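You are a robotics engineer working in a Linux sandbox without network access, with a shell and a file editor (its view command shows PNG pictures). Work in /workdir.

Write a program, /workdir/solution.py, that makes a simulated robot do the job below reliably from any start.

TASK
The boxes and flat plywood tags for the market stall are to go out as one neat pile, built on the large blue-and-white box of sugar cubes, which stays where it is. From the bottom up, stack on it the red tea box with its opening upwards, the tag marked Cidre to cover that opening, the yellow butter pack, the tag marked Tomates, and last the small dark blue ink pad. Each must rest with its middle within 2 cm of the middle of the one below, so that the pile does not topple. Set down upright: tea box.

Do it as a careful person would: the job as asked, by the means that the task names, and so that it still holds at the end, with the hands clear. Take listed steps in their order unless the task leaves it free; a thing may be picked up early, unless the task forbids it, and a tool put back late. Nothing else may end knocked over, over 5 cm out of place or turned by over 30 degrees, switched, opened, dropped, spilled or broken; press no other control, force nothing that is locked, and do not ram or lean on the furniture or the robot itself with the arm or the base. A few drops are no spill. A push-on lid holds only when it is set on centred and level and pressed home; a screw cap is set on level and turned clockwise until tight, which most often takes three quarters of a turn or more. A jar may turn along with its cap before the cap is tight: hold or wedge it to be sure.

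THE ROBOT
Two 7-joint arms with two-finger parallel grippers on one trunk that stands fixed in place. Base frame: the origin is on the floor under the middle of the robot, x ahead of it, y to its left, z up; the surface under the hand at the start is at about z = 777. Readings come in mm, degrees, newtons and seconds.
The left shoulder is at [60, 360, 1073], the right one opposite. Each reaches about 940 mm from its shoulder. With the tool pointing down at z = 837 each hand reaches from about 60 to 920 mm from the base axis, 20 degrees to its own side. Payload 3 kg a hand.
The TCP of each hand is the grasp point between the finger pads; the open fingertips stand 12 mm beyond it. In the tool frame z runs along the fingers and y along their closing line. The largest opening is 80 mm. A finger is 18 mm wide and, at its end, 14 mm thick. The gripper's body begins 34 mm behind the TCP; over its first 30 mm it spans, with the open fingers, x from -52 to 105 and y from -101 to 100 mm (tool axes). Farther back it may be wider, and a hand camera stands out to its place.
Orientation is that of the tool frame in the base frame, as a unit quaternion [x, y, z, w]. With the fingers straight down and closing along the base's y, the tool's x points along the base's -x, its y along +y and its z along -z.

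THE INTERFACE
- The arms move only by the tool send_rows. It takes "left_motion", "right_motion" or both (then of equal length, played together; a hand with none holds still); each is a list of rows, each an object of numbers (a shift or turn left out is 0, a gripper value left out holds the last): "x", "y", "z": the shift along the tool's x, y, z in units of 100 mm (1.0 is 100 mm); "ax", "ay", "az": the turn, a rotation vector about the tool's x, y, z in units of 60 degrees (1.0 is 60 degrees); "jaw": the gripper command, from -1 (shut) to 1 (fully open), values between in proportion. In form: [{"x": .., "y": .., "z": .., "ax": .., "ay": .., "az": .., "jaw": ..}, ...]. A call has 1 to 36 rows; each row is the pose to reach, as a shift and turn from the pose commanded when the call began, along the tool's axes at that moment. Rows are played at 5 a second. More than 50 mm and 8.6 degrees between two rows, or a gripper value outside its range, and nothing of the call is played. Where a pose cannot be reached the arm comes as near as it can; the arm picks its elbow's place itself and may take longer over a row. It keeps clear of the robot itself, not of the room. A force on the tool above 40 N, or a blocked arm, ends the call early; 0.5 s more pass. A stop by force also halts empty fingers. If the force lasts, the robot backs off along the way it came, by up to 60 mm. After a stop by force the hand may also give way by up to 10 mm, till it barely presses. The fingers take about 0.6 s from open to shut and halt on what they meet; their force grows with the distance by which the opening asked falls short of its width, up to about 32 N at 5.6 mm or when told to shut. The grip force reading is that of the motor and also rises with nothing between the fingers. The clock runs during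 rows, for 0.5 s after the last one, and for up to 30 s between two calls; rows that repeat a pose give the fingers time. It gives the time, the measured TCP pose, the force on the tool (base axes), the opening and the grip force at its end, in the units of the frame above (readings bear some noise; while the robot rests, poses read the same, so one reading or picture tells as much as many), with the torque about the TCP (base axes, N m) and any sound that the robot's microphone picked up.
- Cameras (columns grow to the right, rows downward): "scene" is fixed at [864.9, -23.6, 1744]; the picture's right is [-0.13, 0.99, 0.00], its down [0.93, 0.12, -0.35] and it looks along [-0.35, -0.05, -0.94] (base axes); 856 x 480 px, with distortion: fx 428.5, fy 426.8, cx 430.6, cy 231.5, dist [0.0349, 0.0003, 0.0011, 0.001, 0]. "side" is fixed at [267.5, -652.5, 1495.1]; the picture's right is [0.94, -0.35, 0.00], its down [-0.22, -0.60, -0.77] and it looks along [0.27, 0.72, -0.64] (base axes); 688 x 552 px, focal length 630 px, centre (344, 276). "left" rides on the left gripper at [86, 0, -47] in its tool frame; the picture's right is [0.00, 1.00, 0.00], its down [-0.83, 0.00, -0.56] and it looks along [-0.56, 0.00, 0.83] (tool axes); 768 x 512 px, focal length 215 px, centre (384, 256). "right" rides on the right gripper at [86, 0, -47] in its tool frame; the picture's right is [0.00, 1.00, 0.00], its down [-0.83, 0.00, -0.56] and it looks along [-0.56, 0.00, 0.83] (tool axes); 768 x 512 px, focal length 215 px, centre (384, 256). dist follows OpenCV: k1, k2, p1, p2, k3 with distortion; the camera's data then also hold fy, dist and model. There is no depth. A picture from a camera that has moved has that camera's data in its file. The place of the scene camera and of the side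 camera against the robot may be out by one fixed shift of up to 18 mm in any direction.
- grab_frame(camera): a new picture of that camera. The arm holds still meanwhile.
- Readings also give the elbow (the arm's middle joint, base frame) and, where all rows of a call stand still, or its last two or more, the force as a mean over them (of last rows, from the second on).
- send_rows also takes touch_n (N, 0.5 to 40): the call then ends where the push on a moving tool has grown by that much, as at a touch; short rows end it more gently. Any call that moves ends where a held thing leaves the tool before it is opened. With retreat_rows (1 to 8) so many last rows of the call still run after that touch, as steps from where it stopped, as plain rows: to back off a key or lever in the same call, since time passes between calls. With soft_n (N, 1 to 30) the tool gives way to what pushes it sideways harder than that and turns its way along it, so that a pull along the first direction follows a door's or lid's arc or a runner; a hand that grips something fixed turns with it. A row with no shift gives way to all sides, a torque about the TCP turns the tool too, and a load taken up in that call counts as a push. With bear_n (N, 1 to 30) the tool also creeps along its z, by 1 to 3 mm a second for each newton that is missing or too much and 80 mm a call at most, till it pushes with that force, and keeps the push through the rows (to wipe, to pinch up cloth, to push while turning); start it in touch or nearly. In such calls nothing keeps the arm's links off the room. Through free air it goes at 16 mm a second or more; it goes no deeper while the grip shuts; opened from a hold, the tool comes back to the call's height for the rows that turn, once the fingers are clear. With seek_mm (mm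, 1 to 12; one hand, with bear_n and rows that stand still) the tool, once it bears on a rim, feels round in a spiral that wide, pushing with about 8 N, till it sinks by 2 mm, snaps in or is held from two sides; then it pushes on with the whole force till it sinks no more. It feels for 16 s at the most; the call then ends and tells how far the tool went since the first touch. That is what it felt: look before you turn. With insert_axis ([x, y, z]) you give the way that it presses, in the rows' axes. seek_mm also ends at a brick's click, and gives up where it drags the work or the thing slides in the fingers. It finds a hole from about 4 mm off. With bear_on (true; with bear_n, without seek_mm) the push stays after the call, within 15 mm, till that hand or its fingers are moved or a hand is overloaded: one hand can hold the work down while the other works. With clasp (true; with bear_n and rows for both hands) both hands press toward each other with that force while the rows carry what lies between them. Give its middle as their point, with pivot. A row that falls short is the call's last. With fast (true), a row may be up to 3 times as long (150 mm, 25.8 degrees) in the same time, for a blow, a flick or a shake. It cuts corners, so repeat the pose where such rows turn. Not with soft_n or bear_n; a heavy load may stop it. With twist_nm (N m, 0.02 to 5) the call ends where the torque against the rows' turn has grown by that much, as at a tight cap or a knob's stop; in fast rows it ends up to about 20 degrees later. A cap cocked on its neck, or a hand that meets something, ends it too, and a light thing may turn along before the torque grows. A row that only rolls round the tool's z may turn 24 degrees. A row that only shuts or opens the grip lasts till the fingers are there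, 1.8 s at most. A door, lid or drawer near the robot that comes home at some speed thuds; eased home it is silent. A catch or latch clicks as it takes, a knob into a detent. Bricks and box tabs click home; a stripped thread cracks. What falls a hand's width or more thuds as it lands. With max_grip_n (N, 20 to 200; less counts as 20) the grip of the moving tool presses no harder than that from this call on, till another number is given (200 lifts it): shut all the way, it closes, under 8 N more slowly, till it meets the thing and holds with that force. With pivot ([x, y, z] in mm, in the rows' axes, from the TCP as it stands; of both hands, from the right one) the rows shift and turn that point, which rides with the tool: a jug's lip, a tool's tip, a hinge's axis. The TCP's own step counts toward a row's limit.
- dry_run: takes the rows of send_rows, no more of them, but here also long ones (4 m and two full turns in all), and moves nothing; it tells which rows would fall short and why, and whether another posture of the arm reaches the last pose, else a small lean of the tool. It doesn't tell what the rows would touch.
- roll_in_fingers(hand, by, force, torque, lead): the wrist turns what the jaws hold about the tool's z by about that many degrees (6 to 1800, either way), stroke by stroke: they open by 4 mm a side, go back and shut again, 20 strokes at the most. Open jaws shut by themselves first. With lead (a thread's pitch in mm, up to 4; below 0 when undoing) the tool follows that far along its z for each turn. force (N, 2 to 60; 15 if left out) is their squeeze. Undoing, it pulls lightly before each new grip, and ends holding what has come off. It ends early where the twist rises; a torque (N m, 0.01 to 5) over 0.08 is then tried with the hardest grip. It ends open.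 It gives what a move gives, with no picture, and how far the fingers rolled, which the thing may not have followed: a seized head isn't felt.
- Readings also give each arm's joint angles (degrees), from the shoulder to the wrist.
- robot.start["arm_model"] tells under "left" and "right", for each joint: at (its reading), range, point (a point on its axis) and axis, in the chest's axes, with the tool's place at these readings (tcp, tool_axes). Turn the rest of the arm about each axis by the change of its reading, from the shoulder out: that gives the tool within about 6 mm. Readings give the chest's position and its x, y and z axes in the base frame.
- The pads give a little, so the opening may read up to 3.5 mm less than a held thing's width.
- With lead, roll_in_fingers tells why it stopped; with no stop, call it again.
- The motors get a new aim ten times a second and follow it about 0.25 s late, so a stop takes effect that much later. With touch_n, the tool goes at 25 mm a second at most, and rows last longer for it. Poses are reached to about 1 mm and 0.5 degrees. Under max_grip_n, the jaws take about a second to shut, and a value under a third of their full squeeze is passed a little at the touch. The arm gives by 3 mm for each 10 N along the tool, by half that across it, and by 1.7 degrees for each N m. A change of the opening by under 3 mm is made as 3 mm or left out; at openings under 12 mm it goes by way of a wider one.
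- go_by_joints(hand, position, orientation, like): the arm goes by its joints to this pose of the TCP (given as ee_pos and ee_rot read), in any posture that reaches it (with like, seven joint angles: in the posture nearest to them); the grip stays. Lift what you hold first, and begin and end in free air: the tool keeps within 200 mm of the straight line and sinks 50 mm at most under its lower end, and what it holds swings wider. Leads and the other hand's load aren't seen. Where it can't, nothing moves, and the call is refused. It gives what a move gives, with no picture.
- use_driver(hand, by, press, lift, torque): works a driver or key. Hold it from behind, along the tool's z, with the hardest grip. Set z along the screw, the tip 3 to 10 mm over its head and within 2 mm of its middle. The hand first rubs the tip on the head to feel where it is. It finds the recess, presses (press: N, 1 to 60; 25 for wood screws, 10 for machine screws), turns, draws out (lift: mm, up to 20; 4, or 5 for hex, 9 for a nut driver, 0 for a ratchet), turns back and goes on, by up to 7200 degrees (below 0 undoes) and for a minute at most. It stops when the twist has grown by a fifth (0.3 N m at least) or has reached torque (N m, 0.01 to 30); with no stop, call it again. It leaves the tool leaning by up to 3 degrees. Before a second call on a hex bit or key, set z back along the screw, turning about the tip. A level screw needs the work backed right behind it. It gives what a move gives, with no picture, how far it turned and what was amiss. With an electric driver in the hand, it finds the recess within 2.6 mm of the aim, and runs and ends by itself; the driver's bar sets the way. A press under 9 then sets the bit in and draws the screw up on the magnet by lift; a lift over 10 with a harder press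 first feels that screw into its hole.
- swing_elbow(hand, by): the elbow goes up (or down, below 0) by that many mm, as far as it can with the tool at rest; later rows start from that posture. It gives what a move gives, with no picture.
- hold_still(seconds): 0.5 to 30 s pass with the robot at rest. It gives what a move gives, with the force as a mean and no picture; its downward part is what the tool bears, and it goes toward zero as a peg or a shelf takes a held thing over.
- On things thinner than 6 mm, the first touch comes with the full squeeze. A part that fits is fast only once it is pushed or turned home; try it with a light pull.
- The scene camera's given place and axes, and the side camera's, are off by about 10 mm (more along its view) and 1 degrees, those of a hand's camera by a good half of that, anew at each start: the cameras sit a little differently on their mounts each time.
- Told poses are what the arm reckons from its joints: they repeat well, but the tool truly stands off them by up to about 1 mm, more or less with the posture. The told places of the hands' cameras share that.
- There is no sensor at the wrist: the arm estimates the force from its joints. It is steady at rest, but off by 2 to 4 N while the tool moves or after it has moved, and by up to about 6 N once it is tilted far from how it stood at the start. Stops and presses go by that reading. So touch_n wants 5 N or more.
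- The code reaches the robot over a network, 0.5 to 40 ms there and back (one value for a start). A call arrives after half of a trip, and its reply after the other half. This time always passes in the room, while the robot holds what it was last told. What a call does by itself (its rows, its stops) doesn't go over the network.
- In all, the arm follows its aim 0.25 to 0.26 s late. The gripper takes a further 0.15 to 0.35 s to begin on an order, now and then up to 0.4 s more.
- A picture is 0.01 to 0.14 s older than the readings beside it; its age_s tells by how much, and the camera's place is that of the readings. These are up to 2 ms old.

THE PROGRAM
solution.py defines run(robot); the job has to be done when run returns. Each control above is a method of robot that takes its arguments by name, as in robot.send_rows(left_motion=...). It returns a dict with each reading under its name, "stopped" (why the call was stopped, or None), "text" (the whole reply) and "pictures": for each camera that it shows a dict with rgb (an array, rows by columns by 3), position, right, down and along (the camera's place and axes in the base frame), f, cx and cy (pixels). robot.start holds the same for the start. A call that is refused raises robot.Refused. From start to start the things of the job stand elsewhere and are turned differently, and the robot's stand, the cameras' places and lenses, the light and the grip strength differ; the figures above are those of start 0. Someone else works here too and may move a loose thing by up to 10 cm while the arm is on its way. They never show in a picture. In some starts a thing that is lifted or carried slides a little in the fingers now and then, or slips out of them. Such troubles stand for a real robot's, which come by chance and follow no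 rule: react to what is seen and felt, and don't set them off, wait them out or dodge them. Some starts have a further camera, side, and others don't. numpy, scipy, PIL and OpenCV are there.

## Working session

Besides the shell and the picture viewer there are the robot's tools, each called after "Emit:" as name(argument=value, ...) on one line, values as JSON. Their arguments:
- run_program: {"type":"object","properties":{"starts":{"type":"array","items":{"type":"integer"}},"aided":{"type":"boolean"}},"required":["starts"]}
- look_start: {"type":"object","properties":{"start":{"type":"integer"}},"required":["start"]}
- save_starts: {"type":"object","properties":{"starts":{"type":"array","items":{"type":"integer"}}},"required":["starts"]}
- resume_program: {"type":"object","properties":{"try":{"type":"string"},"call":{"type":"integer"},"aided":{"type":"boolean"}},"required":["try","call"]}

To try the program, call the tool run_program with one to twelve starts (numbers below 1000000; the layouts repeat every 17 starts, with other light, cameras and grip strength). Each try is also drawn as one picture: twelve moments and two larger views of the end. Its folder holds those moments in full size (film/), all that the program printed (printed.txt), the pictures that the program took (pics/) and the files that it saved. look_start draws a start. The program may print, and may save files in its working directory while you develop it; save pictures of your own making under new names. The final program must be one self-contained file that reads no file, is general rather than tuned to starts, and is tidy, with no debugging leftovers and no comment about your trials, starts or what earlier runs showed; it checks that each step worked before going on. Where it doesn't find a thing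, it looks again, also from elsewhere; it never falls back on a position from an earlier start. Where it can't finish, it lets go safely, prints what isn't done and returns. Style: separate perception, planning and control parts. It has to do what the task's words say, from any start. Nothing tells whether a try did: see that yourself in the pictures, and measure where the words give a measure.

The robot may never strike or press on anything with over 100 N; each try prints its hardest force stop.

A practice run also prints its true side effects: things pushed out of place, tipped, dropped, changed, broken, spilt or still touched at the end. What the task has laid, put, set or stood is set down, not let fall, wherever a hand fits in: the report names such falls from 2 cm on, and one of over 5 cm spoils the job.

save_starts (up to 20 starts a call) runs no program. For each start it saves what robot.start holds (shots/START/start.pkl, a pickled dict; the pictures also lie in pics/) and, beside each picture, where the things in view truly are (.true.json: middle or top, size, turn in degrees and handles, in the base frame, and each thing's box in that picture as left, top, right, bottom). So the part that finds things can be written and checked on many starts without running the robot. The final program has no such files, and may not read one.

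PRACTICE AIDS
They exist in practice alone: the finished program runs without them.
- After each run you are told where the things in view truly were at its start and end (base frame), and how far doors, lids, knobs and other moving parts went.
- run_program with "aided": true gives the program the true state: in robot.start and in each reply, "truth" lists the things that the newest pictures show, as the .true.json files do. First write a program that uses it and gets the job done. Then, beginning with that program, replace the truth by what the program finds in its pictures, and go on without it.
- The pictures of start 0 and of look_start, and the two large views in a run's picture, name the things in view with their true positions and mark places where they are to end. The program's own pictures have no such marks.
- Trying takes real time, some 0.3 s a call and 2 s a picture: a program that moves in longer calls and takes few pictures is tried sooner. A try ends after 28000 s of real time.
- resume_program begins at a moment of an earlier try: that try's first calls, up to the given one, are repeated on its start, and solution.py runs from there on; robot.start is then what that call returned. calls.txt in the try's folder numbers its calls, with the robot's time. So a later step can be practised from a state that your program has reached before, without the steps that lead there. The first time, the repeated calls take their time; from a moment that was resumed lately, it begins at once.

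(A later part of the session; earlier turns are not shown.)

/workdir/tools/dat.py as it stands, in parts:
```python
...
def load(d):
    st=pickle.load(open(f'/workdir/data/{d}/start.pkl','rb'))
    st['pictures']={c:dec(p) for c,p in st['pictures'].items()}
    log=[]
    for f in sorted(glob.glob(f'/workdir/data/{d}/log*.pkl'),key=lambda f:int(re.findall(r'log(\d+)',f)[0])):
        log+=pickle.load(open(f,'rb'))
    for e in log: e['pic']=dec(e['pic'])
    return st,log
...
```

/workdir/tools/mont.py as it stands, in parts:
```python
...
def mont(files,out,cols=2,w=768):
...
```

```bash
cd /workdir && grep -v '^   #' runs/012_start51/printed.txt | cut -c1-190 | awk 'NR<=75' 
```

```text
  COUNTER 10 views 775.9 [777.0] 5.1s
  FIND #32 sugar box 10 views sup 0.77 ov 0.59 merit 1.18 at [705. -86. 803.] yaw 130 tilt 0 err [ 2.3  1.6 -1.4] -0.5 ttilt 0 [165. 109.  53.] 2.1s
  FIND #32 tea box 10 views sup 0.83 ov 0.71 merit 1.33 at [857.  30. 815.] yaw 132 tilt 0 err [-0.2  3.2 -1.2] 0.7 ttilt 0 [138.  65.  78.] 2.3s
  FIND #32 butter pack 10 views sup 0.89 ov 0.74 merit 1.41 at [ 742. -287.  795.] yaw 131 tilt 0 err [ 1.5 -0.3 -1.7] 0.2 ttilt 0 [98. 61. 39.] 0.3s
  FIND #32 ink pad 10 views sup 0.99 ov 0.91 merit 1.62 at [ 399. -109.  783.] yaw 131 tilt 0 err [-0.5 -0.1 -1.1] 0.2 ttilt 0 [88. 58. 14.] 0.3s
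  FIND #32 tag Cidre 10 views sup 0.95 ov 0.71 merit 1.45 at [628. 161. 777.] yaw 131 tilt 0 err [-3.   1.4 -1.1] 0.5 ttilt 0 [97. 70.  3.] 0.4s
  FIND #32 tag Cidre 10 views sup 0.93 ov 0.63 merit 1.37 at [411. -25. 777.] yaw 131 tilt 0 err [-2.8 -0.2 -1.1] 0.2 ttilt 0 [97. 70.  3.] 2.5s
  LETTER 4.404320716548087 [628. 161. 777.]
  LETTER 2.6618159095950653 [411. -25. 777.]
PLAN #34 tea box STACK left cost 4.1 grip [33.  0. 17.] [-48.  16.] [-50.  16.] by [-153. -116.   53.] 79 1.5s
  TRACK #36 tea box 1 sup 0.90 ov 0.84 merit 1.49 gap 2.6 0.3 at [855.  29. 815.] yaw 132 tilt 0 err [-0.8  0.6 -1.2] 1.0 ttilt 0
  CONFIRM tea box sup 0.82 ov 0.75 merit 1.35 gap 0.3 0.3 at [855.  29. 815.] yaw 132 tilt 0 err [-0.4  0.8 -1.2] 0.6 ttilt 0
Setback with the tea box: stopped in row 3 (left hand): the held thing left the tool; the commanded pose is now the measured one
  TRACK #60 sugar box 5 sup 0.59 ov 0.59 merit 1.00 gap 3.5 0.3 at [701. -85. 803.] yaw 130 tilt 0 err [-0.5 -0.5 -1.4] -0.2 ttilt 0
  FIND #60 tea box 5 views sup 0.87 ov 0.76 merit 1.41 at [854.  32. 815.] yaw 131 tilt 0 err [-0.5  1.5 -1.2] 0.5 ttilt 0 [138.  65.  78.] 0.2s
PLAN #61 tea box STACK left cost 3.8 grip [22. -0. 17.] [-49.  16.] [-50.  16.] by [-153. -117.   53.] 79 1.4s
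  TRACK #63 tea box 1 sup 0.91 ov 0.80 merit 1.47 gap 1.2 0.2 at [853.  33. 815.] yaw 131 tilt 0 err [-1.6  1.  -1.2] 0.3 ttilt 0
  CONFIRM tea box sup 0.84 ov 0.76 merit 1.37 gap 1.0 0.3 at [853.  32. 815.] yaw 131 tilt 0 err [-0.7  0.4 -1.2] -0.0 ttilt 0
  TRACK #69 tea box held sup 0.88 ov 0.78 merit 1.43 gap 1.2 0.7 at [854.  32. 858.] yaw 131 tilt 1 err [-1.1  0.3 -0.5] 0.1 ttilt 0
  TRACK #71 tea box held sup 0.91 ov 0.75 merit 1.44 gap 1.1 0.4 at [703. -85. 906.] yaw 130 tilt 1 err [-0.9  0.4 -0.9] 0.1 ttilt 0
  CONFIRM sugar box sup 0.61 ov 0.71 merit 1.10 gap 1.1 0.1 at [702. -84. 803.] yaw 130 tilt 0 err [-1.2  0.4 -1.4] -0.2 ttilt 0
  LOWER early -0.7
  TRACK #77 tea box 1 sup 0.81 ov 0.80 merit 1.37 gap 0.7 0.1 at [702. -85. 868.] yaw 130 tilt 0 err [-0.9  0.3 -2. ] -0.1 ttilt 0
PLAN #79 tag Cidre STACK right cost 0.4 grip [ 8. -0. 11.] [-49.   0.] [-50.   0.] by [291. -60. 131.] 80 0.1s
  TRACK #81 tag Cidre 1 sup 0.90 ov 0.69 merit 1.39 gap 2.0 0.0 at [413. -26. 777.] yaw 131 tilt 0 err [-0.8  0.4 -1.1] 0.3 ttilt 0
  CONFIRM tag Cidre sup 0.89 ov 0.59 merit 1.31 gap 0.9 0.1 at [413. -26. 777.] yaw 131 tilt 0 err [-0.2  0.7 -1.1] 0.4 ttilt 0
  TRACK #89 tag Cidre held sup 0.84 ov 0.62 merit 1.28 gap 1.1 0.2 at [413. -27. 806.] yaw 131 tilt 0 err [-0.5 -0.1 -0.4] -0.7 ttilt 0
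  TRACK #91 tag Cidre held sup 0.90 ov 0.57 merit 1.30 gap 1.0 0.6 at [700. -87. 934.] yaw 130 tilt 1 err [-0.7 -0.5  0.3] -0.4 ttilt 1
  CONFIRM tea box sup 0.95 ov 0.55 merit 1.34 gap 0.5 0.2 at [702. -85. 868.] yaw 130 tilt 0 err [-0.8  0.8 -2. ] -0.3 ttilt 0
  LOWER early -0.9
  TRACK #97 tag Cidre 1 sup 0.67 ov 0.56 merit 1.06 gap 1.1 0.8 at [703. -85. 908.] yaw 129 tilt 0 err [ 0.1 -0.4 -2.1] -1.0 ttilt 0
PLAN #98 butter pack STACK right cost 0.3 grip [-8. -0. -2.] [-49.   0.] [-51.   0.] by [-39. 202. 134.] 75 0.1s
  TRACK #100 butter pack 1 sup 0.84 ov 0.78 merit 1.39 gap 1.4 0.4 at [ 741. -286.  795.] yaw 132 tilt 0 err [ 0.2  0.5 -1.7] 0.6 ttilt 0
  CONFIRM butter pack sup 0.73 ov 0.84 merit 1.32 gap 0.2 0.6 at [ 742. -286.  795.] yaw 131 tilt 0 err [ 0.6  0.3 -1.7] -0.0 ttilt 0
  TRACK #107 butter pack held sup 0.80 ov 0.85 merit 1.39 gap 0.9 0.5 at [ 741. -286.  838.] yaw 132 tilt 1 err [ 0.4  0.2 -1.3] -0.4 ttilt 0
  TRACK #109 butter pack held sup 0.62 ov 0.82 merit 1.19 gap 1.2 0.9 at [702. -85. 968.] yaw 130 tilt 1 err [ 0.   0.2 -0.8] -0.2 ttilt 0
  CONFIRM tag Cidre sup 1.00 ov 0.38 merit 1.26 gap 1.3 0.5 at [703. -84. 908.] yaw 130 tilt 0 err [-0.7  0.7 -2.1] -0.1 ttilt 0
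  LOWER early -0.5
  TRACK #115 butter pack 1 sup 0.85 ov 0.80 merit 1.42 gap 1.2 0.8 at [703. -84. 929.] yaw 130 tilt 0 err [ 0.3  1.1 -1.8] 1.1 ttilt 0
PLAN #117 tag Tomates STACK right cost 0.7 grip [ 0.  0. 12.] [-49.   0.] [-50.   0.] by [  75. -245.  173.] 80 0.1s
  TRACK #119 tag Tomates 1 sup 1.00 ov 0.69 merit 1.48 gap 2.4 0.2 at [629. 159. 777.] yaw 131 tilt 0 err [-0.9  0.2 -1.1] 0.2 ttilt 0
  CONFIRM tag Tomates sup 0.99 ov 0.63 merit 1.43 gap 0.5 0.0 at [629. 159. 777.] yaw 131 tilt 0 err [-0.6  0.2 -1.1] 0.3 ttilt 0
Setback with the tag Tomates: stopped in row 2 (right hand): the held thing left the tool; the commanded pose is now the measured one
  FIND #145 tag Tomates 5 views sup 0.98 ov 0.74 merit 1.49 at [628. 160. 777.] yaw 132 tilt 0 err [-2.   0.7 -1.1] -0.3 ttilt 0 [97. 70.  3.] 0.3s
PLAN #146 tag Tomates STACK right cost 0.8 grip [-8. -0. 12.] [-48.   0.] [-50.   0.] by [  75. -244.  173.] 80 0.1s
  TRACK #148 tag Tomates 1 sup 0.98 ov 0.71 merit 1.47 gap 1.0 0.3 at [629. 159. 777.] yaw 131 tilt 0 err [-1.   0.4 -1.1] -0.6 ttilt 0
  CONFIRM tag Tomates sup 0.99 ov 0.62 merit 1.42 gap 0.5 0.1 at [629. 159. 777.] yaw 131 tilt 0 err [-0.9  0.9 -1.1] -0.5 ttilt 0
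  TRACK #156 tag Tomates held sup 0.91 ov 0.58 merit 1.32 gap 0.7 0.4 at [628. 159. 805.] yaw 131 tilt 0 err [-1.1  0.1 -0.2] -0.7 ttilt 0
Setback with the tag Tomates: stopped in row 12 (right hand): the held thing left the tool; the commanded pose is now the measured one
  TRACK #176 butter pack 5 sup 0.85 ov 0.76 merit 1.38 gap 1.0 0.7 at [703. -83. 929.] yaw 129 tilt 0 err [-0.4  1.1 -1.8] 0.1 ttilt 0
  TRACK #176 tag Tomates 5 sup 1.00 ov 0.29 merit 1.20 gap 0.4 0.0 at [703. -84. 908.] yaw 130 tilt 0 err [-0.4  0.3 -2.1] -0.4 ttilt 0
  TRACK #176 tea box 5 sup 0.71 ov 0.68 merit 1.18 gap 3.1 0.5 at [705. -84. 868.] yaw 130 tilt 0 err [-0.1  3.5 -2. ] 0.3 ttilt 0
  TRACK #176 sugar box 5 sup 0.59 ov 0.50 merit 0.94 gap 2.5 1.2 at [702. -82. 803.] yaw 129 tilt 0 err [-2.5  1.6 -1.4] -1.4 ttilt 0
  FIND #176 tag Tomates 5 views sup 0.42 ov 0.53 merit 0.79 at [797. 191. 810.] yaw 62 tilt 33 err [-292.8   64.2  -25.3] -3.2 ttilt 73 BIGERR [97. 70.  3.] 1.6s
  TRACK #192 butter pack 10 sup 0.84 ov 0.77 merit 1.38 gap 0.3 0.4 at [703. -83. 929.] yaw 130 tilt 0 err [-0.1  1.  -1.8] 0.6 ttilt 0
  TRACK #192 tag Tomates 10 sup 1.00 ov 0.19 merit 1.13 gap 0.5 0.2 at [703. -84. 908.] yaw 130 tilt 0 err [-0.4  0.4 -2.1] -0.3 ttilt 0
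  TRACK #192 tea box 10 sup 0.74 ov 0.65 merit 1.19 gap 2.1 0.8 at [704. -84. 868.] yaw 131 tilt 0 err [-0.5  2.6 -2. ] 0.6 ttilt 0
  TRACK #192 sugar box 10 sup 0.47 ov 0.46 merit 0.79 gap 2.6 0.6 at [704. -85. 803.] yaw 129 tilt 0 err [ 1.2  1.5 -1.4] -0.8 ttilt 0
  FIND #192 tag Tomates 10 views sup 0.87 ov 0.67 merit 1.34 at [614. -47. 837.] yaw 64 tilt 74 err [ 0.1 -1.2  1.3] -0.7 ttilt 73 [97. 70.  3.] 3.0s
PLAN #194 tag Tomates REMOVE right cost 5.6 grip [-57.   2.  -1.] [64. 32.] [64. 32.] by [-75. -75.  -3.] 50 2.1s
  TRACK #196 tag Tomates 1 sup 0.83 ov 0.61 merit 1.26 gap 4.4 7.0 at [612. -44. 839.] yaw 72 tilt 68 err [-1.7 -4.5  3.6] 7.1 ttilt 73
  CONFIRM tag Tomates sup 0.47 ov 0.23 merit 0.64 gap 1.4 0.9 at [613. -43. 839.] yaw 72 tilt 69 err [-2.9 -3.8  3.1] 7.1 ttilt 73
Setback with the tag Tomates: the tag Tomates does not show where it should be
  TRACK #217 butter pack 5 sup 0.86 ov 0.77 merit 1.40 gap 3.9 1.9 at [706. -81. 929.] yaw 131 tilt 0 err [ 0.6  2.1 -1.8] -0.6 ttilt 0
  TRACK #217 tag Tomates 5 sup 0.99 ov 0.39 merit 1.27 gap 3.5 0.4 at [706. -86. 908.] yaw 130 tilt 0 err [ 1.9  1.1 -2.1] -0.0 ttilt 0
  TRACK #217 tea box 5 sup 0.72 ov 0.65 merit 1.17 gap 2.0 0.5 at [704. -84. 868.] yaw 130 tilt 0 err [-0.2  2.4 -2. ] 0.3 ttilt 0
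  TRACK #217 tag Tomates 5 sup 0.95 ov 0.69 merit 1.43 gap 4.9 5.4 at [615. -47. 836.] yaw 65 tilt 73 err [-0.1 -0.6  0.3] 0.1 ttilt 73
  TRACK #217 sugar box 5 sup 0.88 ov 0.60 merit 1.30 gap 3.3 0.1 at [705. -84. 803.] yaw 130 tilt 0 err [ 1.3  2.4 -1.4] -0.3 ttilt 0
  TRACK #217 ink pad 5 sup 1.00 ov 0.92 merit 1.65 gap 0.2 0.3 at [ 399. -109.  783.] yaw 132 tilt 0 err [-0.4 -0.2 -1.1] -0.5 ttilt 0
PLAN #218 tag Tomates REMOVE right cost 4.8 grip [-63.  -3.   2.] [65. 32.] [65. 32.] by [-75. -75.  -3.] 52 2.1s
  TRACK #220 tag Tomates 1 sup 0.88 ov 0.65 merit 1.33 gap 5.5 6.1 at [611. -43. 837.] yaw 73 tilt 68 err [-2.4 -5.4  1.9] 8.3 ttilt 73
  CONFIRM tag Tomates sup 0.68 ov 0.12 merit 0.77 gap 2.6 2.3 at [613. -42. 839.] yaw 71 tilt 68 err [-3.5 -3.6  3.5] 5.6 ttilt 73
Setback with the tag Tomates: there is nothing between the fingers
  TRACK #242 butter pack 5 sup 0.85 ov 0.78 merit 1.40 gap 3.0 1.0 at [708. -79. 929.] yaw 130 tilt 0 err [-0.1  1.4 -1.8] -0.6 ttilt 0
  TRACK #242 tag Tomates 5 sup 0.98 ov 0.47 merit 1.32 gap 4.5 0.9 at [707. -84. 908.] yaw 129 tilt 0 err [ 0.8  0.8 -2.1] -0.4 ttilt 0
```

```bash
cd /workdir && ls runs/012_start51 runs/012_start51/film; cat tools/caltest.py | head -30; cat tools/keep.sh; cat tools/mont.py; df -h . | tail -1
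```

```text
runs/012_start51:
calls.txt
film
film.png
pics
printed.txt
solution.py

runs/012_start51/film:
00_0s.png
01_49s.png
02_100s.png
03_143s.png
04_200s.png
05_282s.png
06_434s.png
07_600s.png
08_744s.png
09_872s.png
10_1078s.png
11_1232s.png
import sys,time; sys.path.insert(0,'/workdir/tools')
from dat import *; from mont import mont
exec(open('src/00_head.py').read()+open('src/10_see.py').read()+open('src/15_find.py').read())
np.set_printoptions(suppress=True,linewidth=160)
def mkview(e,cams):
    r=e['read']; c=e['cam']
    return View(e['pic'],cams[c],make_pose(r[c+'_ee_pos'],Rotation.from_quat(r[c+'_ee_rot'])),r[c+'_grip_width'])
def tbox(t):
    c=np.array(t['centre']); c[2]=np.mean(t['foot_top_z']); return Box(level_pose(c,t['yaw']),np.array(t['size']))
def draw(im,v,b,col,k=1):
    P=v.project(b.corners)
    for i in range(8):
        for j in(1,2,4):
            if not i&j and abs(P).max()<3000: cv2.line(im,tuple(np.int32(((P[i]+.5)*k-.5)*16)),tuple(np.int32(((P[i|j]+.5)*k-.5)*16)),col,1,cv2.LINE_AA,4)
if __name__=='__main__':
  ims=[]
  for d in sys.argv[1:]:
    st,log=load(d); cams={s:Camera(np.eye(4),np.ones(3)) for s in SIDES}
    S=[e for e in log if 'survey' in e['note']]
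    views=[mkview(e,cams) for e in S]
    T=[t for t in st['truth'] if 'size' in t and any(k in t['name'] for k in('tag','box','butter','ink'))]
    mid=np.mean([t['centre'] for t in T],0); z=T[0]['foot_top_z'][0]
    t0=time.time(); P=calibrate(views,mid,777.); print(d,time.time()-t0,len(P),'z hist',np.histogram(P[:,2]-z,np.arange(-5.5,7))[0])
    im=views[0].rgb[...,::-1].copy(); im[views[0].unmasked()==0]//=2
    for p in views[0].project(P[abs(P[:,2]-z)<2.5]): cv2.circle(im,tuple(np.int32(p)),2,(0,255,0),-1)
    ims.append(im)
    e=[e for e in log if e['note']=='tag Tomates:hover'][0]; v=mkview(e,cams); im=v.rgb[...,::-1].copy(); im[v.unmasked()==0]//=2
    for t in e['truth']:
        if 'size' in t: draw(im,v,tbox(t),(0,255,0))
    ims.append(im)
#!/bin/bash
for d in /workdir/runs/*_start*; do n=$(basename $d); if [ -f $d/log0.pkl ] && [ ! -d /workdir/data/$n ]; then mkdir /workdir/data/$n; mv $d/*.pkl /workdir/data/$n/; fi; done
import cv2,numpy as np,sys,os
def mont(files,out,cols=2,w=768):
    ims=[]
    for f in files:
        im=cv2.imread(f) if isinstance(f,str) else f
        h=int(w*2/3); s=min(w/im.shape[1],h/im.shape[0]); im=cv2.resize(im,None,fx=s,fy=s,interpolation=cv2.INTER_AREA)
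        c=np.zeros((h,w,3),np.uint8); c[:im.shape[0],:im.shape[1]]=im[:h,:w]
        if isinstance(f,str): cv2.putText(c,os.path.basename(f),(5,18),0,.6,(0,255,255),1)
        ims.append(c)
    while len(ims)%cols: ims.append(np.zeros_like(ims[0]))
    cv2.imwrite(out,np.vstack([np.hstack(ims[i:i+cols]) for i in range(0,len(ims),cols)]))
if __name__=='__main__':
    mont(sys.argv[4:],sys.argv[1],int(sys.argv[2]),int(sys.argv[3]))
/dev/vda        252G  3.8G   78G   5% /
```

```bash
cd /workdir && grep  '^PLAN\|^Setback\|MOVED' runs/012_start51/printed.txt | cut -c1-150 | awk 'NR>10' | awk 'NR%6<2 || NR>55' ; grep '^   #' runs/012_start51/printed.txt | sed -n '/#15[3-9] /p;/#16[0-2] /p' | cut -c1-220
```

```text
Setback with the tag Tomates: the tag Tomates does not show where it should be
PLAN #268 tag Tomates REMOVE right cost 4.3 grip [-56.   1.  -1.] [65. 32.] [65. 32.] by [-50. 100.  -3.] 52 2.1s
Setback with the tag Tomates: there is nothing between the fingers
PLAN #343 tag Tomates REMOVE right cost 4.4 grip [-63.  -3.   2.] [65. 32.] [65. 32.] by [-100.  -75.   -2.] 52 2.0s
Setback with the tag Tomates: there is nothing between the fingers
PLAN #420 tag Tomates REMOVE left cost 4.1 grip [-56.   1.  -1.] [-115.  -32.] [-115.  -32.] by [-75. -75.  -3.] 52 2.1s
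Setback with the tag Tomates: there is nothing between the fingers
PLAN #497 tag Tomates REMOVE right cost 4.0 grip [-56.   1.  -1.] [66. 32.] [66. 32.] by [-100.   50.   -3.] 53 2.1s
Setback with the tag Tomates: there is nothing between the fingers
PLAN #573 tag Tomates REMOVE left cost 4.1 grip [-56.   1.  -1.] [-114.  -32.] [-114.  -32.] by [-100.   50.   -2.] 53 2.0s
Setback with the tag Tomates: there is nothing between the fingers
PLAN #651 tag Tomates REMOVE left cost 4.1 grip [-56.   1.  -1.] [-114.  -32.] [-114.  -32.] by [-100.   75.   -3.] 53 2.1s
Setback with the tag Tomates: there is nothing between the fingers
PLAN #746 tag Tomates REMOVE right cost 4.0 grip [-56.   1.  -1.] [65. 32.] [65. 32.] by [-75. -75.  -3.] 51 2.0s
Setback with the tag Tomates: the hand met something on its way down
PLAN #819 tag Tomates REMOVE right cost 4.2 grip [-55.   2.  -1.] [67. 24.] [67. 24.] by [-75.  75.  -3.] 55 2.0s
Setback with the tag Tomates: there is nothing between the fingers
PLAN #900 tag Tomates REMOVE left cost 5.0 grip [-55.   2.  -2.] [-111.  -24.] [-111.  -24.] by [-75. -75.  -2.] 56 1.9s
Setback with the tag Tomates: there is nothing between the fingers
PLAN #926 tag Tomates REMOVE right cost 4.7 grip [-62.  -1.   1.] [69. 24.] [69. 24.] by [-75.  75.  -3.] 55 2.0s
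Setback with the tag Tomates: the hand met something on its way down
PLAN #948 tag Tomates REMOVE left cost 2.0 grip [ 8. -5. 16.] [-78.  16.] [-78.  16.] by [-50.  25.  -1.] 80 1.2s
Setback with the tag Tomates: there is nothing between the fingers
PLAN #977 tag Tomates REMOVE left cost 1.5 grip [ 4. -2.  8.] [-75.   8.] [-75.   8.] by [-50.   0.  -3.] 80 0.8s
Setback with the tag Tomates: stopped in row 34 (left hand): the held thing left the tool; the commanded pose is now the measured one
PLAN #1011 tag Tomates STACK right cost 0.4 grip [ 0.  0. 12.] [-68.   0.] [-48.   0.] by [200. -50. 173.] 80 0.1s
PLAN #1031 ink pad STACK right cost 0.2 grip [0. 0. 9.] [-48.   0.] [-49.   0.] by [320.  35. 176.] 72 0.1s
   #154 t=185.9 r n=2 [633.1, 153.1, 789.8] F=[0.4, 0.5, 2.8] w=69.2 g=18.2  
   #155 t=186.9 r n=2 [633.4, 153.0, 817.0] F=[-0.6, 0.3, 2.4] w=69.2 g=18.1  
   #157 t=189.9 r n=12 [700.6, -67.8, 985.6] F=[-0.5, 1.1, 0.7] w=67.8 g=0.1 stopped in row 12 (right hand): the held thing left the tool; the comm thud
   #159 t=192.7 r n=2 [700.7, -67.8, 985.7] F=[0.2, 0.8, 0.0] w=79.8 g=0.0  
   #160 t=194.1 r n=4 [700.1, -67.9, 1050.1] F=[1.4, 0.8, -1.3] w=79.8 g=0.1  
   #161 t=195.2 l n=3 [409.0, 358.5, 1132.0] F=[-1.1, -0.3, -0.3] w=78.8 g=0.2  
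```

```bash
cd /workdir && cat > /tmp/a.py <<'E'
exec(open('/workdir/tools/env.py').read())
st,log=load('012_start51')
ims=[lab(e) for e in log if 176<=e['n']<=226]
print([(e['n'],e['note']) for e in log if 160<=e['n']<=226])
mont(ims[:12],'viz/a.png',3,560)
E
python3 /tmp/a.py
```

```text
[(164, 'tag Tomates:look_around/look_again/attempt/run'), (167, 'tag Tomates:look_around/look_again/attempt/run'), (170, 'tag Tomates:look_around/look_again/attempt/run'), (173, 'tag Tomates:look_around/look_again/attempt/run'), (176, 'tag Tomates:look_around/look_again/attempt/run'), (180, 'tag Tomates:look_around/look_again/attempt/run'), (183, 'tag Tomates:look_around/look_again/attempt/run'), (186, 'tag Tomates:look_around/look_again/attempt/run'), (189, 'tag Tomates:look_around/look_again/attempt/run'), (192, 'tag Tomates:look_around/look_again/attempt/run'), (196, 'tag Tomates:reach_for/attempt/run/run'), (201, 'tag Tomates:reach_for/attempt/run/run'), (205, 'tag Tomates:look_around/look_again/attempt/run'), (208, 'tag Tomates:look_around/look_again/attempt/run'), (211, 'tag Tomates:look_around/look_again/attempt/run'), (214, 'tag Tomates:look_around/look_again/attempt/run'), (217, 'tag Tomates:look_around/look_again/attempt/run'), (220, 'tag Tomates:reach_for/attempt/run/run'), (224, 'tag Tomates:reach_for/attempt/run/run')]
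```

View /workdir/viz/a.png

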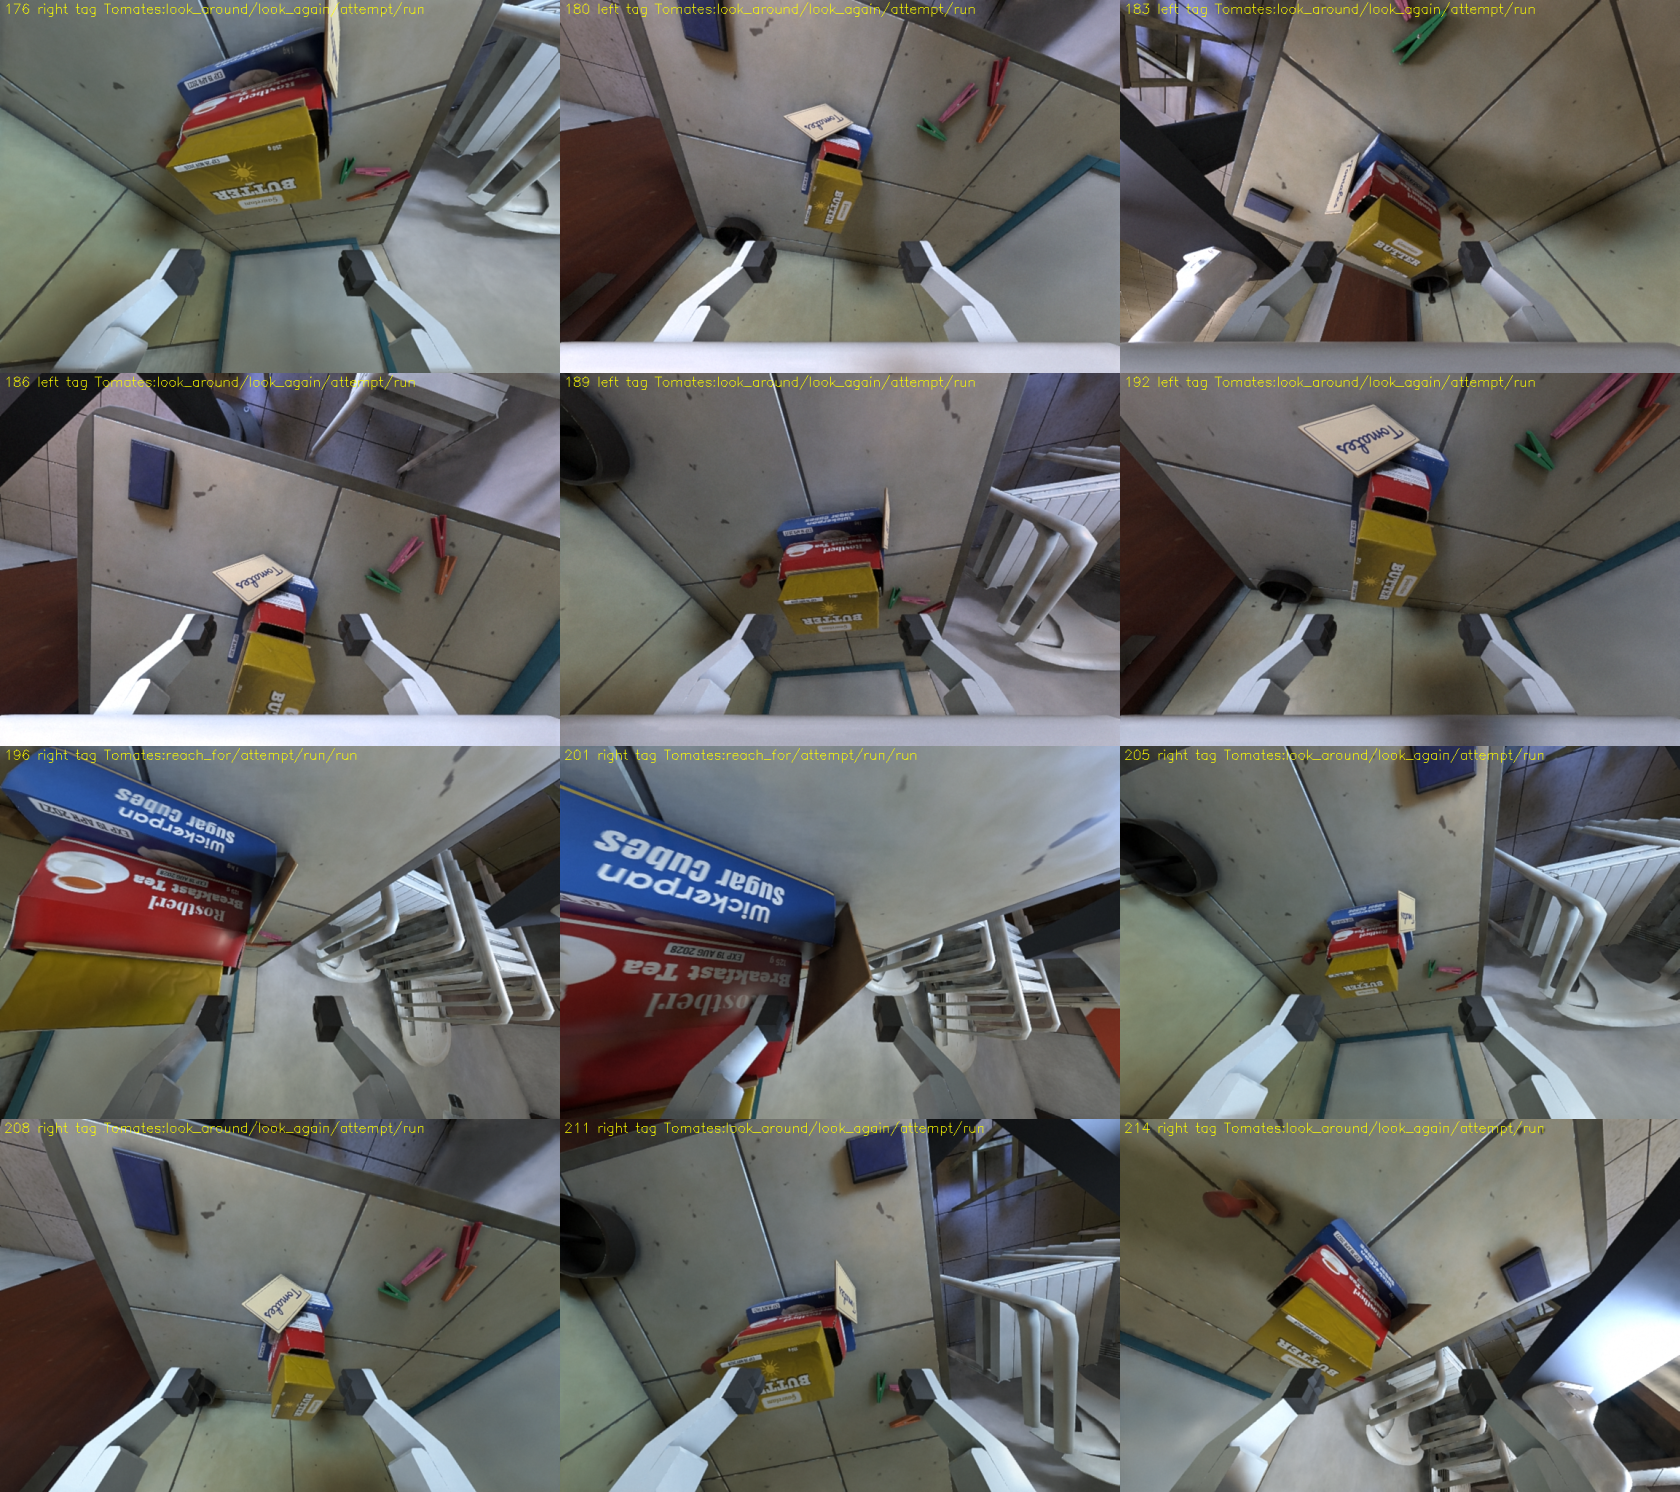

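```bash
cd /workdir && awk '/^PLAN/{p++} p>=1 && p<=5' runs/012_start52/printed.txt | grep -v 'TRACK.* 5 sup\|  FIND' | grep -B1 -A0 'PLAN\|Setback\|stopped' | cut -c1-200 | head -40; echo; grep -v '^   #' runs/012_start55/printed.txt | cut -c1-210 | grep -v '^  dry' | head -60; grep -c dry runs/012_start55/printed.txt;  grep dry runs/012_start55/printed.txt | cut -c1-220 | awk 'NR%5==1'
```

```text
PLAN #34 ink pad PUSH left cost 4.6 grip [61.  0. 11.] [-5.  0.] [-5.  0.] by [40. -3.  0.] 24 2.7s
--
  TRACK #43 ink pad 1 sup 0.98 ov 0.79 merit 1.53 gap 0.8 0.3 at [429.  97. 778.] yaw 176 tilt 0 err [ 0.   0.1 -0.2] -0.4 ttilt 0
PLAN #44 tea box STACK left cost 7.5 grip [11.  0. 17.] [-4. 16.] [-98.  16.] by [-437.  -80.   53.] 80 0.5s
--
   #47 t=66.7 l n=1 [757.2, 574.9, 876.4] F=[0.9, -0.2, -0.6] w=79.9 g=0.0  
   #48 t=68.8 l n=11 [757.4, 574.6, 849.5] F=[-0.1, -0.7, 1.8] w=79.9 g=0.0 stopped in row 8 (left hand): the force on the tool changed by as much 
Setback with the tea box: the hand met something on its way down
--
   #63 t=81.4 l n=9 [758.0, 572.9, 961.1] F=[0.7, -1.4, -2.7] w=79.9 g=0.0  
PLAN #65 tea box STACK left cost 7.5 grip [11. -0. 16.] [-5.  8.] [-98.   8.] by [-436.  -79.   53.] 80 0.5s
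--
   #68 t=84.3 l n=1 [757.1, 574.5, 876.1] F=[0.4, 0.8, -0.5] w=79.9 g=0.0  
   #69 t=86.4 l n=11 [756.8, 574.8, 850.1] F=[0.5, 2.3, -0.1] w=79.9 g=0.1 stopped in row 8 (left hand): the force on the tool changed by as much 
Setback with the tea box: the hand met something on its way down
--
   #84 t=98.9 l n=9 [756.9, 575.1, 960.7] F=[-0.8, -0.9, -1.4] w=79.9 g=0.0  
PLAN #86 tea box STACK left cost 7.6 grip [11.  0. 16.] [-5. -8.] [82. -8.] by [-436.  -79.   53.] 80 0.4s
--
   #89 t=102.1 l n=1 [757.4, 573.2, 875.7] F=[-1.1, -0.7, -0.6] w=79.9 g=0.0  
   #90 t=104.1 l n=11 [757.3, 572.7, 852.2] F=[-0.6, 0.3, -0.7] w=79.9 g=0.1 stopped in row 7 (left hand): the force on the tool changed by as much 
Setback with the tea box: the hand met something on its way down
--
   #105 t=116.7 l n=9 [757.4, 573.4, 961.6] F=[0.7, -1.1, 1.6] w=79.9 g=0.1  
PLAN #107 tea box STACK left cost 7.7 grip [22.  0. 17.] [-5. 16.] [-98.  16.] by [-435.  -79.   53.] 80 0.5s
--
   #120 t=134.7 l n=8 [335.1, 516.4, 887.7] F=[1.6, -2.3, -2.0] w=64.7 g=14.4  
   #121 t=136.8 l n=16 [334.9, 516.4, 880.7] F=[0.7, -1.9, -1.8] w=64.7 g=13.6 stopped in row 8 (left hand): the force on the tool changed by as much 

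  COUNTER 10 views 786.6 [786.0] 4.3s
  FIND #32 sugar box 10 views sup 0.79 ov 0.65 merit 1.24 at [575. 599. 813.] yaw 106 tilt 0 err [ 2.1 -1.2 -0.1] -0.2 ttilt 0 [166. 109.  53.] 1.9s
  FIND #32 tea box 10 views sup 0.17 ov 0.22 merit 0.32 at [402. 821. 825.] yaw 110 tilt 0 err [-244.1 -184.    -0.1] -75.3 ttilt 0 BIGERR [140.  66.  77.] 2.7s
  FIND #32 butter pack 10 views sup 0.90 ov 0.77 merit 1.44 at [474. 387. 806.] yaw -175 tilt 0 err [-0.4  0.5 -0.4] -0.3 ttilt 0 [99. 60. 38.] 0.4s
  FIND #32 ink pad 10 views sup 0.78 ov 0.81 merit 1.34 at [345. 382. 793.] yaw 5 tilt 0 err [0.1 0.4 0.4] -0.3 ttilt 0 [89. 59. 14.] 0.3s
  FIND #32 tag Cidre 10 views sup 0.99 ov 0.63 merit 1.43 at [342. 479. 788.] yaw -175 tilt 0 err [-2.   0.5  0.6] -0.5 ttilt 0 [97. 69.  3.] 0.3s
  FIND #32 tag Cidre 10 views sup 0.97 ov 0.68 merit 1.45 at [375. 653. 788.] yaw 5 tilt 0 err [-1.4  1.   0.6] -0.5 ttilt 0 [97. 68.  3.] 1.3s
  LETTER 2.6710994999838116 [342. 479. 788.]
  LETTER 4.454044667316747 [375. 653. 788.]
  COUNTER 10 views 786.6 [786.0] 4.5s
  FIND #64 tea box 10 views sup 0.85 ov 0.70 merit 1.34 at [ 632. 1029.  825.] yaw 5 tilt 0 err [2.8 3.1 0.2] -0.5 ttilt 0 [138.  66.  77.] 0.3s
PLAN #66 tea box REMOVE left cost 4.6 grip [-33.  -0.  26.] [ 5. 32.] [ 5. 32.] by [ -50. -150.    0.] 80 0.9s
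  TRACK #68 tea box 1 sup 0.85 ov 0.77 merit 1.39 gap 4.6 0.5 at [ 627. 1028.  825.] yaw 5 tilt 0 err [-1.7  1.8  0.2] 0.0 ttilt 0
  CONFIRM tea box sup 0.76 ov 0.72 merit 1.26 gap 2.0 0.9 at [ 629. 1026.  825.] yaw 4 tilt 0 err [-0.2  0.3  0.2] -1.0 ttilt 0
  TRACK #75 tea box held sup 0.19 ov 0.41 merit 0.48 gap 6.0 2.1 at [ 623. 1027.  870.] yaw 5 tilt 2 err [ 2.6  0.8 16.8] 0.2 ttilt 27 BIGERR
  TRACK #77 tea box held sup 0.42 ov 0.53 merit 0.79 gap 5.9 3.5 at [575. 879. 862.] yaw 5 tilt 3 err [ 2.2 -0.7 11.5] -2.3 ttilt 24 BIGERR
  LOWER early -0.9
  TRACK #83 tea box 1 sup 0.88 ov 0.81 merit 1.45 gap 3.2 3.0 at [579. 882. 825.] yaw 8 tilt 0 err [-1.6  1.8  0.2] 0.5 ttilt 0
PLAN #84 tea box STACK left cost 4.2 grip [ 0.  0. 15.] [6. 0.] [-74.   0.] by [  -6. -281.   53.] 80 0.4s
  TRACK #86 tea box 1 sup 0.93 ov 0.78 merit 1.48 gap 1.3 1.0 at [579. 881. 825.] yaw 7 tilt 0 err [-1.9  1.4  0.2] 0.3 ttilt 0
  CONFIRM tea box sup 0.82 ov 0.85 merit 1.42 gap 0.8 0.3 at [579. 880. 825.] yaw 7 tilt 0 err [-1.7  0.6  0.2] -0.1 ttilt 0
  TRACK #93 tea box held sup 0.84 ov 0.84 merit 1.42 gap 1.5 0.3 at [580. 880. 867.] yaw 7 tilt 0 err [-1.5  0.6 -1.1] 0.0 ttilt 0
  TRACK #95 tea box held sup 0.77 ov 0.84 merit 1.36 gap 2.0 0.7 at [574. 598. 914.] yaw -74 tilt 1 err [-0.8  0.1 -0.9] -0.3 ttilt 0
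  CONFIRM sugar box sup 0.91 ov 0.92 merit 1.55 gap 1.6 0.0 at [574. 598. 813.] yaw 106 tilt 0 err [ 0.7 -0.4 -0.1] -0.1 ttilt 0
  LOWER early -1.1
  TRACK #101 tea box 1 sup 0.91 ov 0.45 merit 1.22 gap 0.2 0.5 at [574. 599. 878.] yaw -74 tilt 0 err [-2.8  0.  -1.2] 0.3 ttilt 0
NO PLAN
  TRACK #132 butter pack 5 sup 0.84 ov 0.73 merit 1.35 gap 0.3 0.2 at [473. 387. 806.] yaw -175 tilt 0 err [-0.7  0.6 -0.4] -0.5 ttilt 0
  TRACK #132 ink pad 5 sup 0.82 ov 0.85 merit 1.41 gap 0.7 0.1 at [345. 383. 793.] yaw 5 tilt 0 err [0.2 1.1 0.4] -0.4 ttilt 0
  TRACK #132 tag Cidre 5 sup 0.98 ov 0.64 merit 1.43 gap 0.4 0.1 at [342. 480. 788.] yaw -176 tilt 0 err [-1.7  0.7  0.6] -0.6 ttilt 0
PLAN #133 tag Cidre STACK left cost 1.9 grip [-8. -0. 12.] [ 4. -6.] [106.  -6.] by [232. 119. 130.] 80 0.1s
  TRACK #135 tag Cidre 1 sup 1.00 ov 0.65 merit 1.46 gap 0.9 0.2 at [343. 479. 788.] yaw -176 tilt 0 err [-1.4 -0.1  0.6] -0.7 ttilt 0
  CONFIRM tag Cidre sup 0.99 ov 0.63 merit 1.43 gap 0.1 0.2 at [343. 479. 788.] yaw -176 tilt 0 err [-1.5 -0.1  0.6] -0.9 ttilt 0
  TRACK #143 tag Cidre held sup 0.95 ov 0.60 merit 1.37 gap 0.5 0.1 at [342. 478. 816.] yaw -176 tilt 0 err [-1.6 -0.1  0.6] 0.2 ttilt 0
  TRACK #145 tag Cidre held sup 0.89 ov 0.66 merit 1.35 gap 0.1 0.5 at [574. 600. 941.] yaw -74 tilt 0 err [-1.3  0.3  0.5] 0.1 ttilt 0
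  CONFIRM tea box sup 1.00 ov 0.35 merit 1.25 gap 3.3 1.3 at [576. 596. 878.] yaw -75 tilt 0 err [ 0.5  0.5 -1.2] -1.2 ttilt 0
  LOWER early -0.2
  TRACK #151 tag Cidre 1 sup 0.79 ov 0.71 merit 1.29 gap 0.4 0.4 at [575. 598. 918.] yaw -74 tilt 0 err [-1.1  0.7 -1.6] -0.3 ttilt 0
PLAN #152 butter pack STACK left cost 0.3 grip [ 0.  0. -1.] [5. 0.] [106.   0.] by [101. 211. 133.] 74 0.1s
  !! MOVED butter pack [474.0, 386.0, 806.0] -> [531.0, 388.0, 806.0] reach_for/attempt/run/run
  TRACK #154 butter pack 1 sup 0.86 ov 0.77 merit 1.40 gap 57.3 0.3 at [531. 389. 806.] yaw -175 tilt 0 err [-0.4  0.6 -0.4] 0.8 ttilt 0
Setback with the butter pack: the butter pack does not show where it should be
  TRACK #170 butter pack 5 sup 0.91 ov 0.71 merit 1.40 gap 75.3 0.2 at [549. 390. 806.] yaw -175 tilt 0 err [ 0.7  1.5 -0.4] 0.7 ttilt 0
  TRACK #170 ink pad 5 sup 0.83 ov 0.84 merit 1.42 gap 0.4 0.1 at [345. 383. 793.] yaw 5 tilt 0 err [0.4 1.4 0.4] -0.3 ttilt 0
PLAN #171 butter pack STACK left cost 0.3 grip [ 0.  0. -1.] [5. 0.] [106.   0.] by [ 26. 208. 133.] 74 0.1s
  TRACK #173 butter pack 1 sup 0.89 ov 0.79 merit 1.44 gap 0.6 0.4 at [549. 389. 806.] yaw -176 tilt 0 err [ 0.7  0.9 -0.4] 0.3 ttilt 0
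  CONFIRM butter pack sup 0.75 ov 0.93 merit 1.40 gap 0.7 0.9 at [549. 388. 806.] yaw -177 tilt 0 err [ 0.8  0.3 -0.4] -0.5 ttilt 0
  TRACK #179 butter pack held sup 0.86 ov 0.87 merit 1.47 gap 0.7 0.4 at [549. 389. 848.] yaw -176 tilt 0 err [ 0.5 -0.2 -0.6] 0.0 ttilt 0
  TRACK #181 butter pack held sup 0.88 ov 0.88 merit 1.50 gap 1.2 0.7 at [576. 598. 974.] yaw -75 tilt 0 err [ 1.3  0.3 -0.7] 0.1 ttilt 0
  CONFIRM tag Cidre sup 0.88 ov 0.50 merit 1.23 gap 0.7 0.6 at [574. 598. 918.] yaw -74 tilt 0 err [-1.   1.3 -1.6] 0.5 ttilt 0
  LOWER early 0.9
  TRACK #187 butter pack 1 sup 0.86 ov 0.82 merit 1.44 gap 1.0 0.2 at [574. 598. 938.] yaw -74 tilt 0 err [ 1.6  1.  -2.6] 1.1 ttilt 0
PLAN #188 tag Tomates STACK left cost 0.3 grip [ 0.  0. 12.] [5. 0.] [-74.   0.] by [198. -55. 171.] 80 0.1s
  TRACK #190 tag Tomates 1 sup 1.00 ov 0.70 merit 1.49 gap 1.2 0.1 at [376. 652. 788.] yaw 4 tilt 0 err [-0.7  0.   0.6] -0.6 ttilt 0
  CONFIRM tag Tomates sup 1.00 ov 0.78 merit 1.55 gap 0.5 0.1 at [377. 652. 788.] yaw 4 tilt 0 err [-0.2  0.   0.6] -0.7 ttilt 0
  TRACK #199 tag Tomates held sup 0.93 ov 0.71 merit 1.42 gap 0.8 0.7 at [376. 652. 817.] yaw 5 tilt 1 err [-1.2  0.2  1.3] -0.4 ttilt 0
  TRACK #201 tag Tomates held sup 0.85 ov 0.74 merit 1.37 gap 0.7 0.4 at [575. 598. 982.] yaw -74 tilt 0 err [-1.8  0.   1.1] -0.4 ttilt 0
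  CONFIRM butter pack sup 0.95 ov 0.95 merit 1.61 gap 1.5 0.2 at [575. 597. 938.] yaw -74 tilt 0 err [ 0.2 -0.3 -2.6] 0.8 ttilt 0
  LOWER early 2.5
  TRACK #207 tag Tomates 1 sup 0.54 ov 0.66 merit 1.00 gap 2.4 0.3 at [574. 595. 959.] yaw -74 tilt 0 err [ 0.4 -0.9 -3.6] -0.4 ttilt 0
32
  dry left hand would fall short: row 9, 10 (row 9: joint 2, 7 at its end (1 is at the shoulder); short by 5.0 mm and 26.0 degrees; another posture of the arm reaches the last pose)
  dry left hand would fall short: row 10, 11 (row 10: joint 2, 7 at its end (1 is at the shoulder); short by 5.0 mm and 24.0 degrees; another posture of the arm reaches the last pose)
  dry left hand would fall short: row 10, 11 (row 10: joint 2, 7 at its end (1 is at the shoulder); short by 5.0 mm and 23.0 degrees; another posture of the arm reaches the last pose)
  dry left hand would fall short: row 10, 11 (row 10: joint 2, 7 at its end (1 is at the shoulder); short by 6.0 mm and 25.0 degrees; another posture of the arm reaches the last pose)
  dry left hand would fall short: row 11, 12 (row 11: joint 2, 7 at its end (1 is at the shoulder); short by 6.0 mm and 25.0 degrees; another posture of the arm reaches the last pose)
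  dry left hand would fall short: row 11, 12 (row 11: joint 2, 7 at its end (1 is at the shoulder); short by 7.0 mm and 28.0 degrees; another posture of the arm reaches the last pose)
  dry left hand would fall short: row 11, 12 (row 11: joint 2, 7 at its end (1 is at the shoulder); short by 7.0 mm and 27.0 degrees; another posture of the arm reaches the last pose)
```

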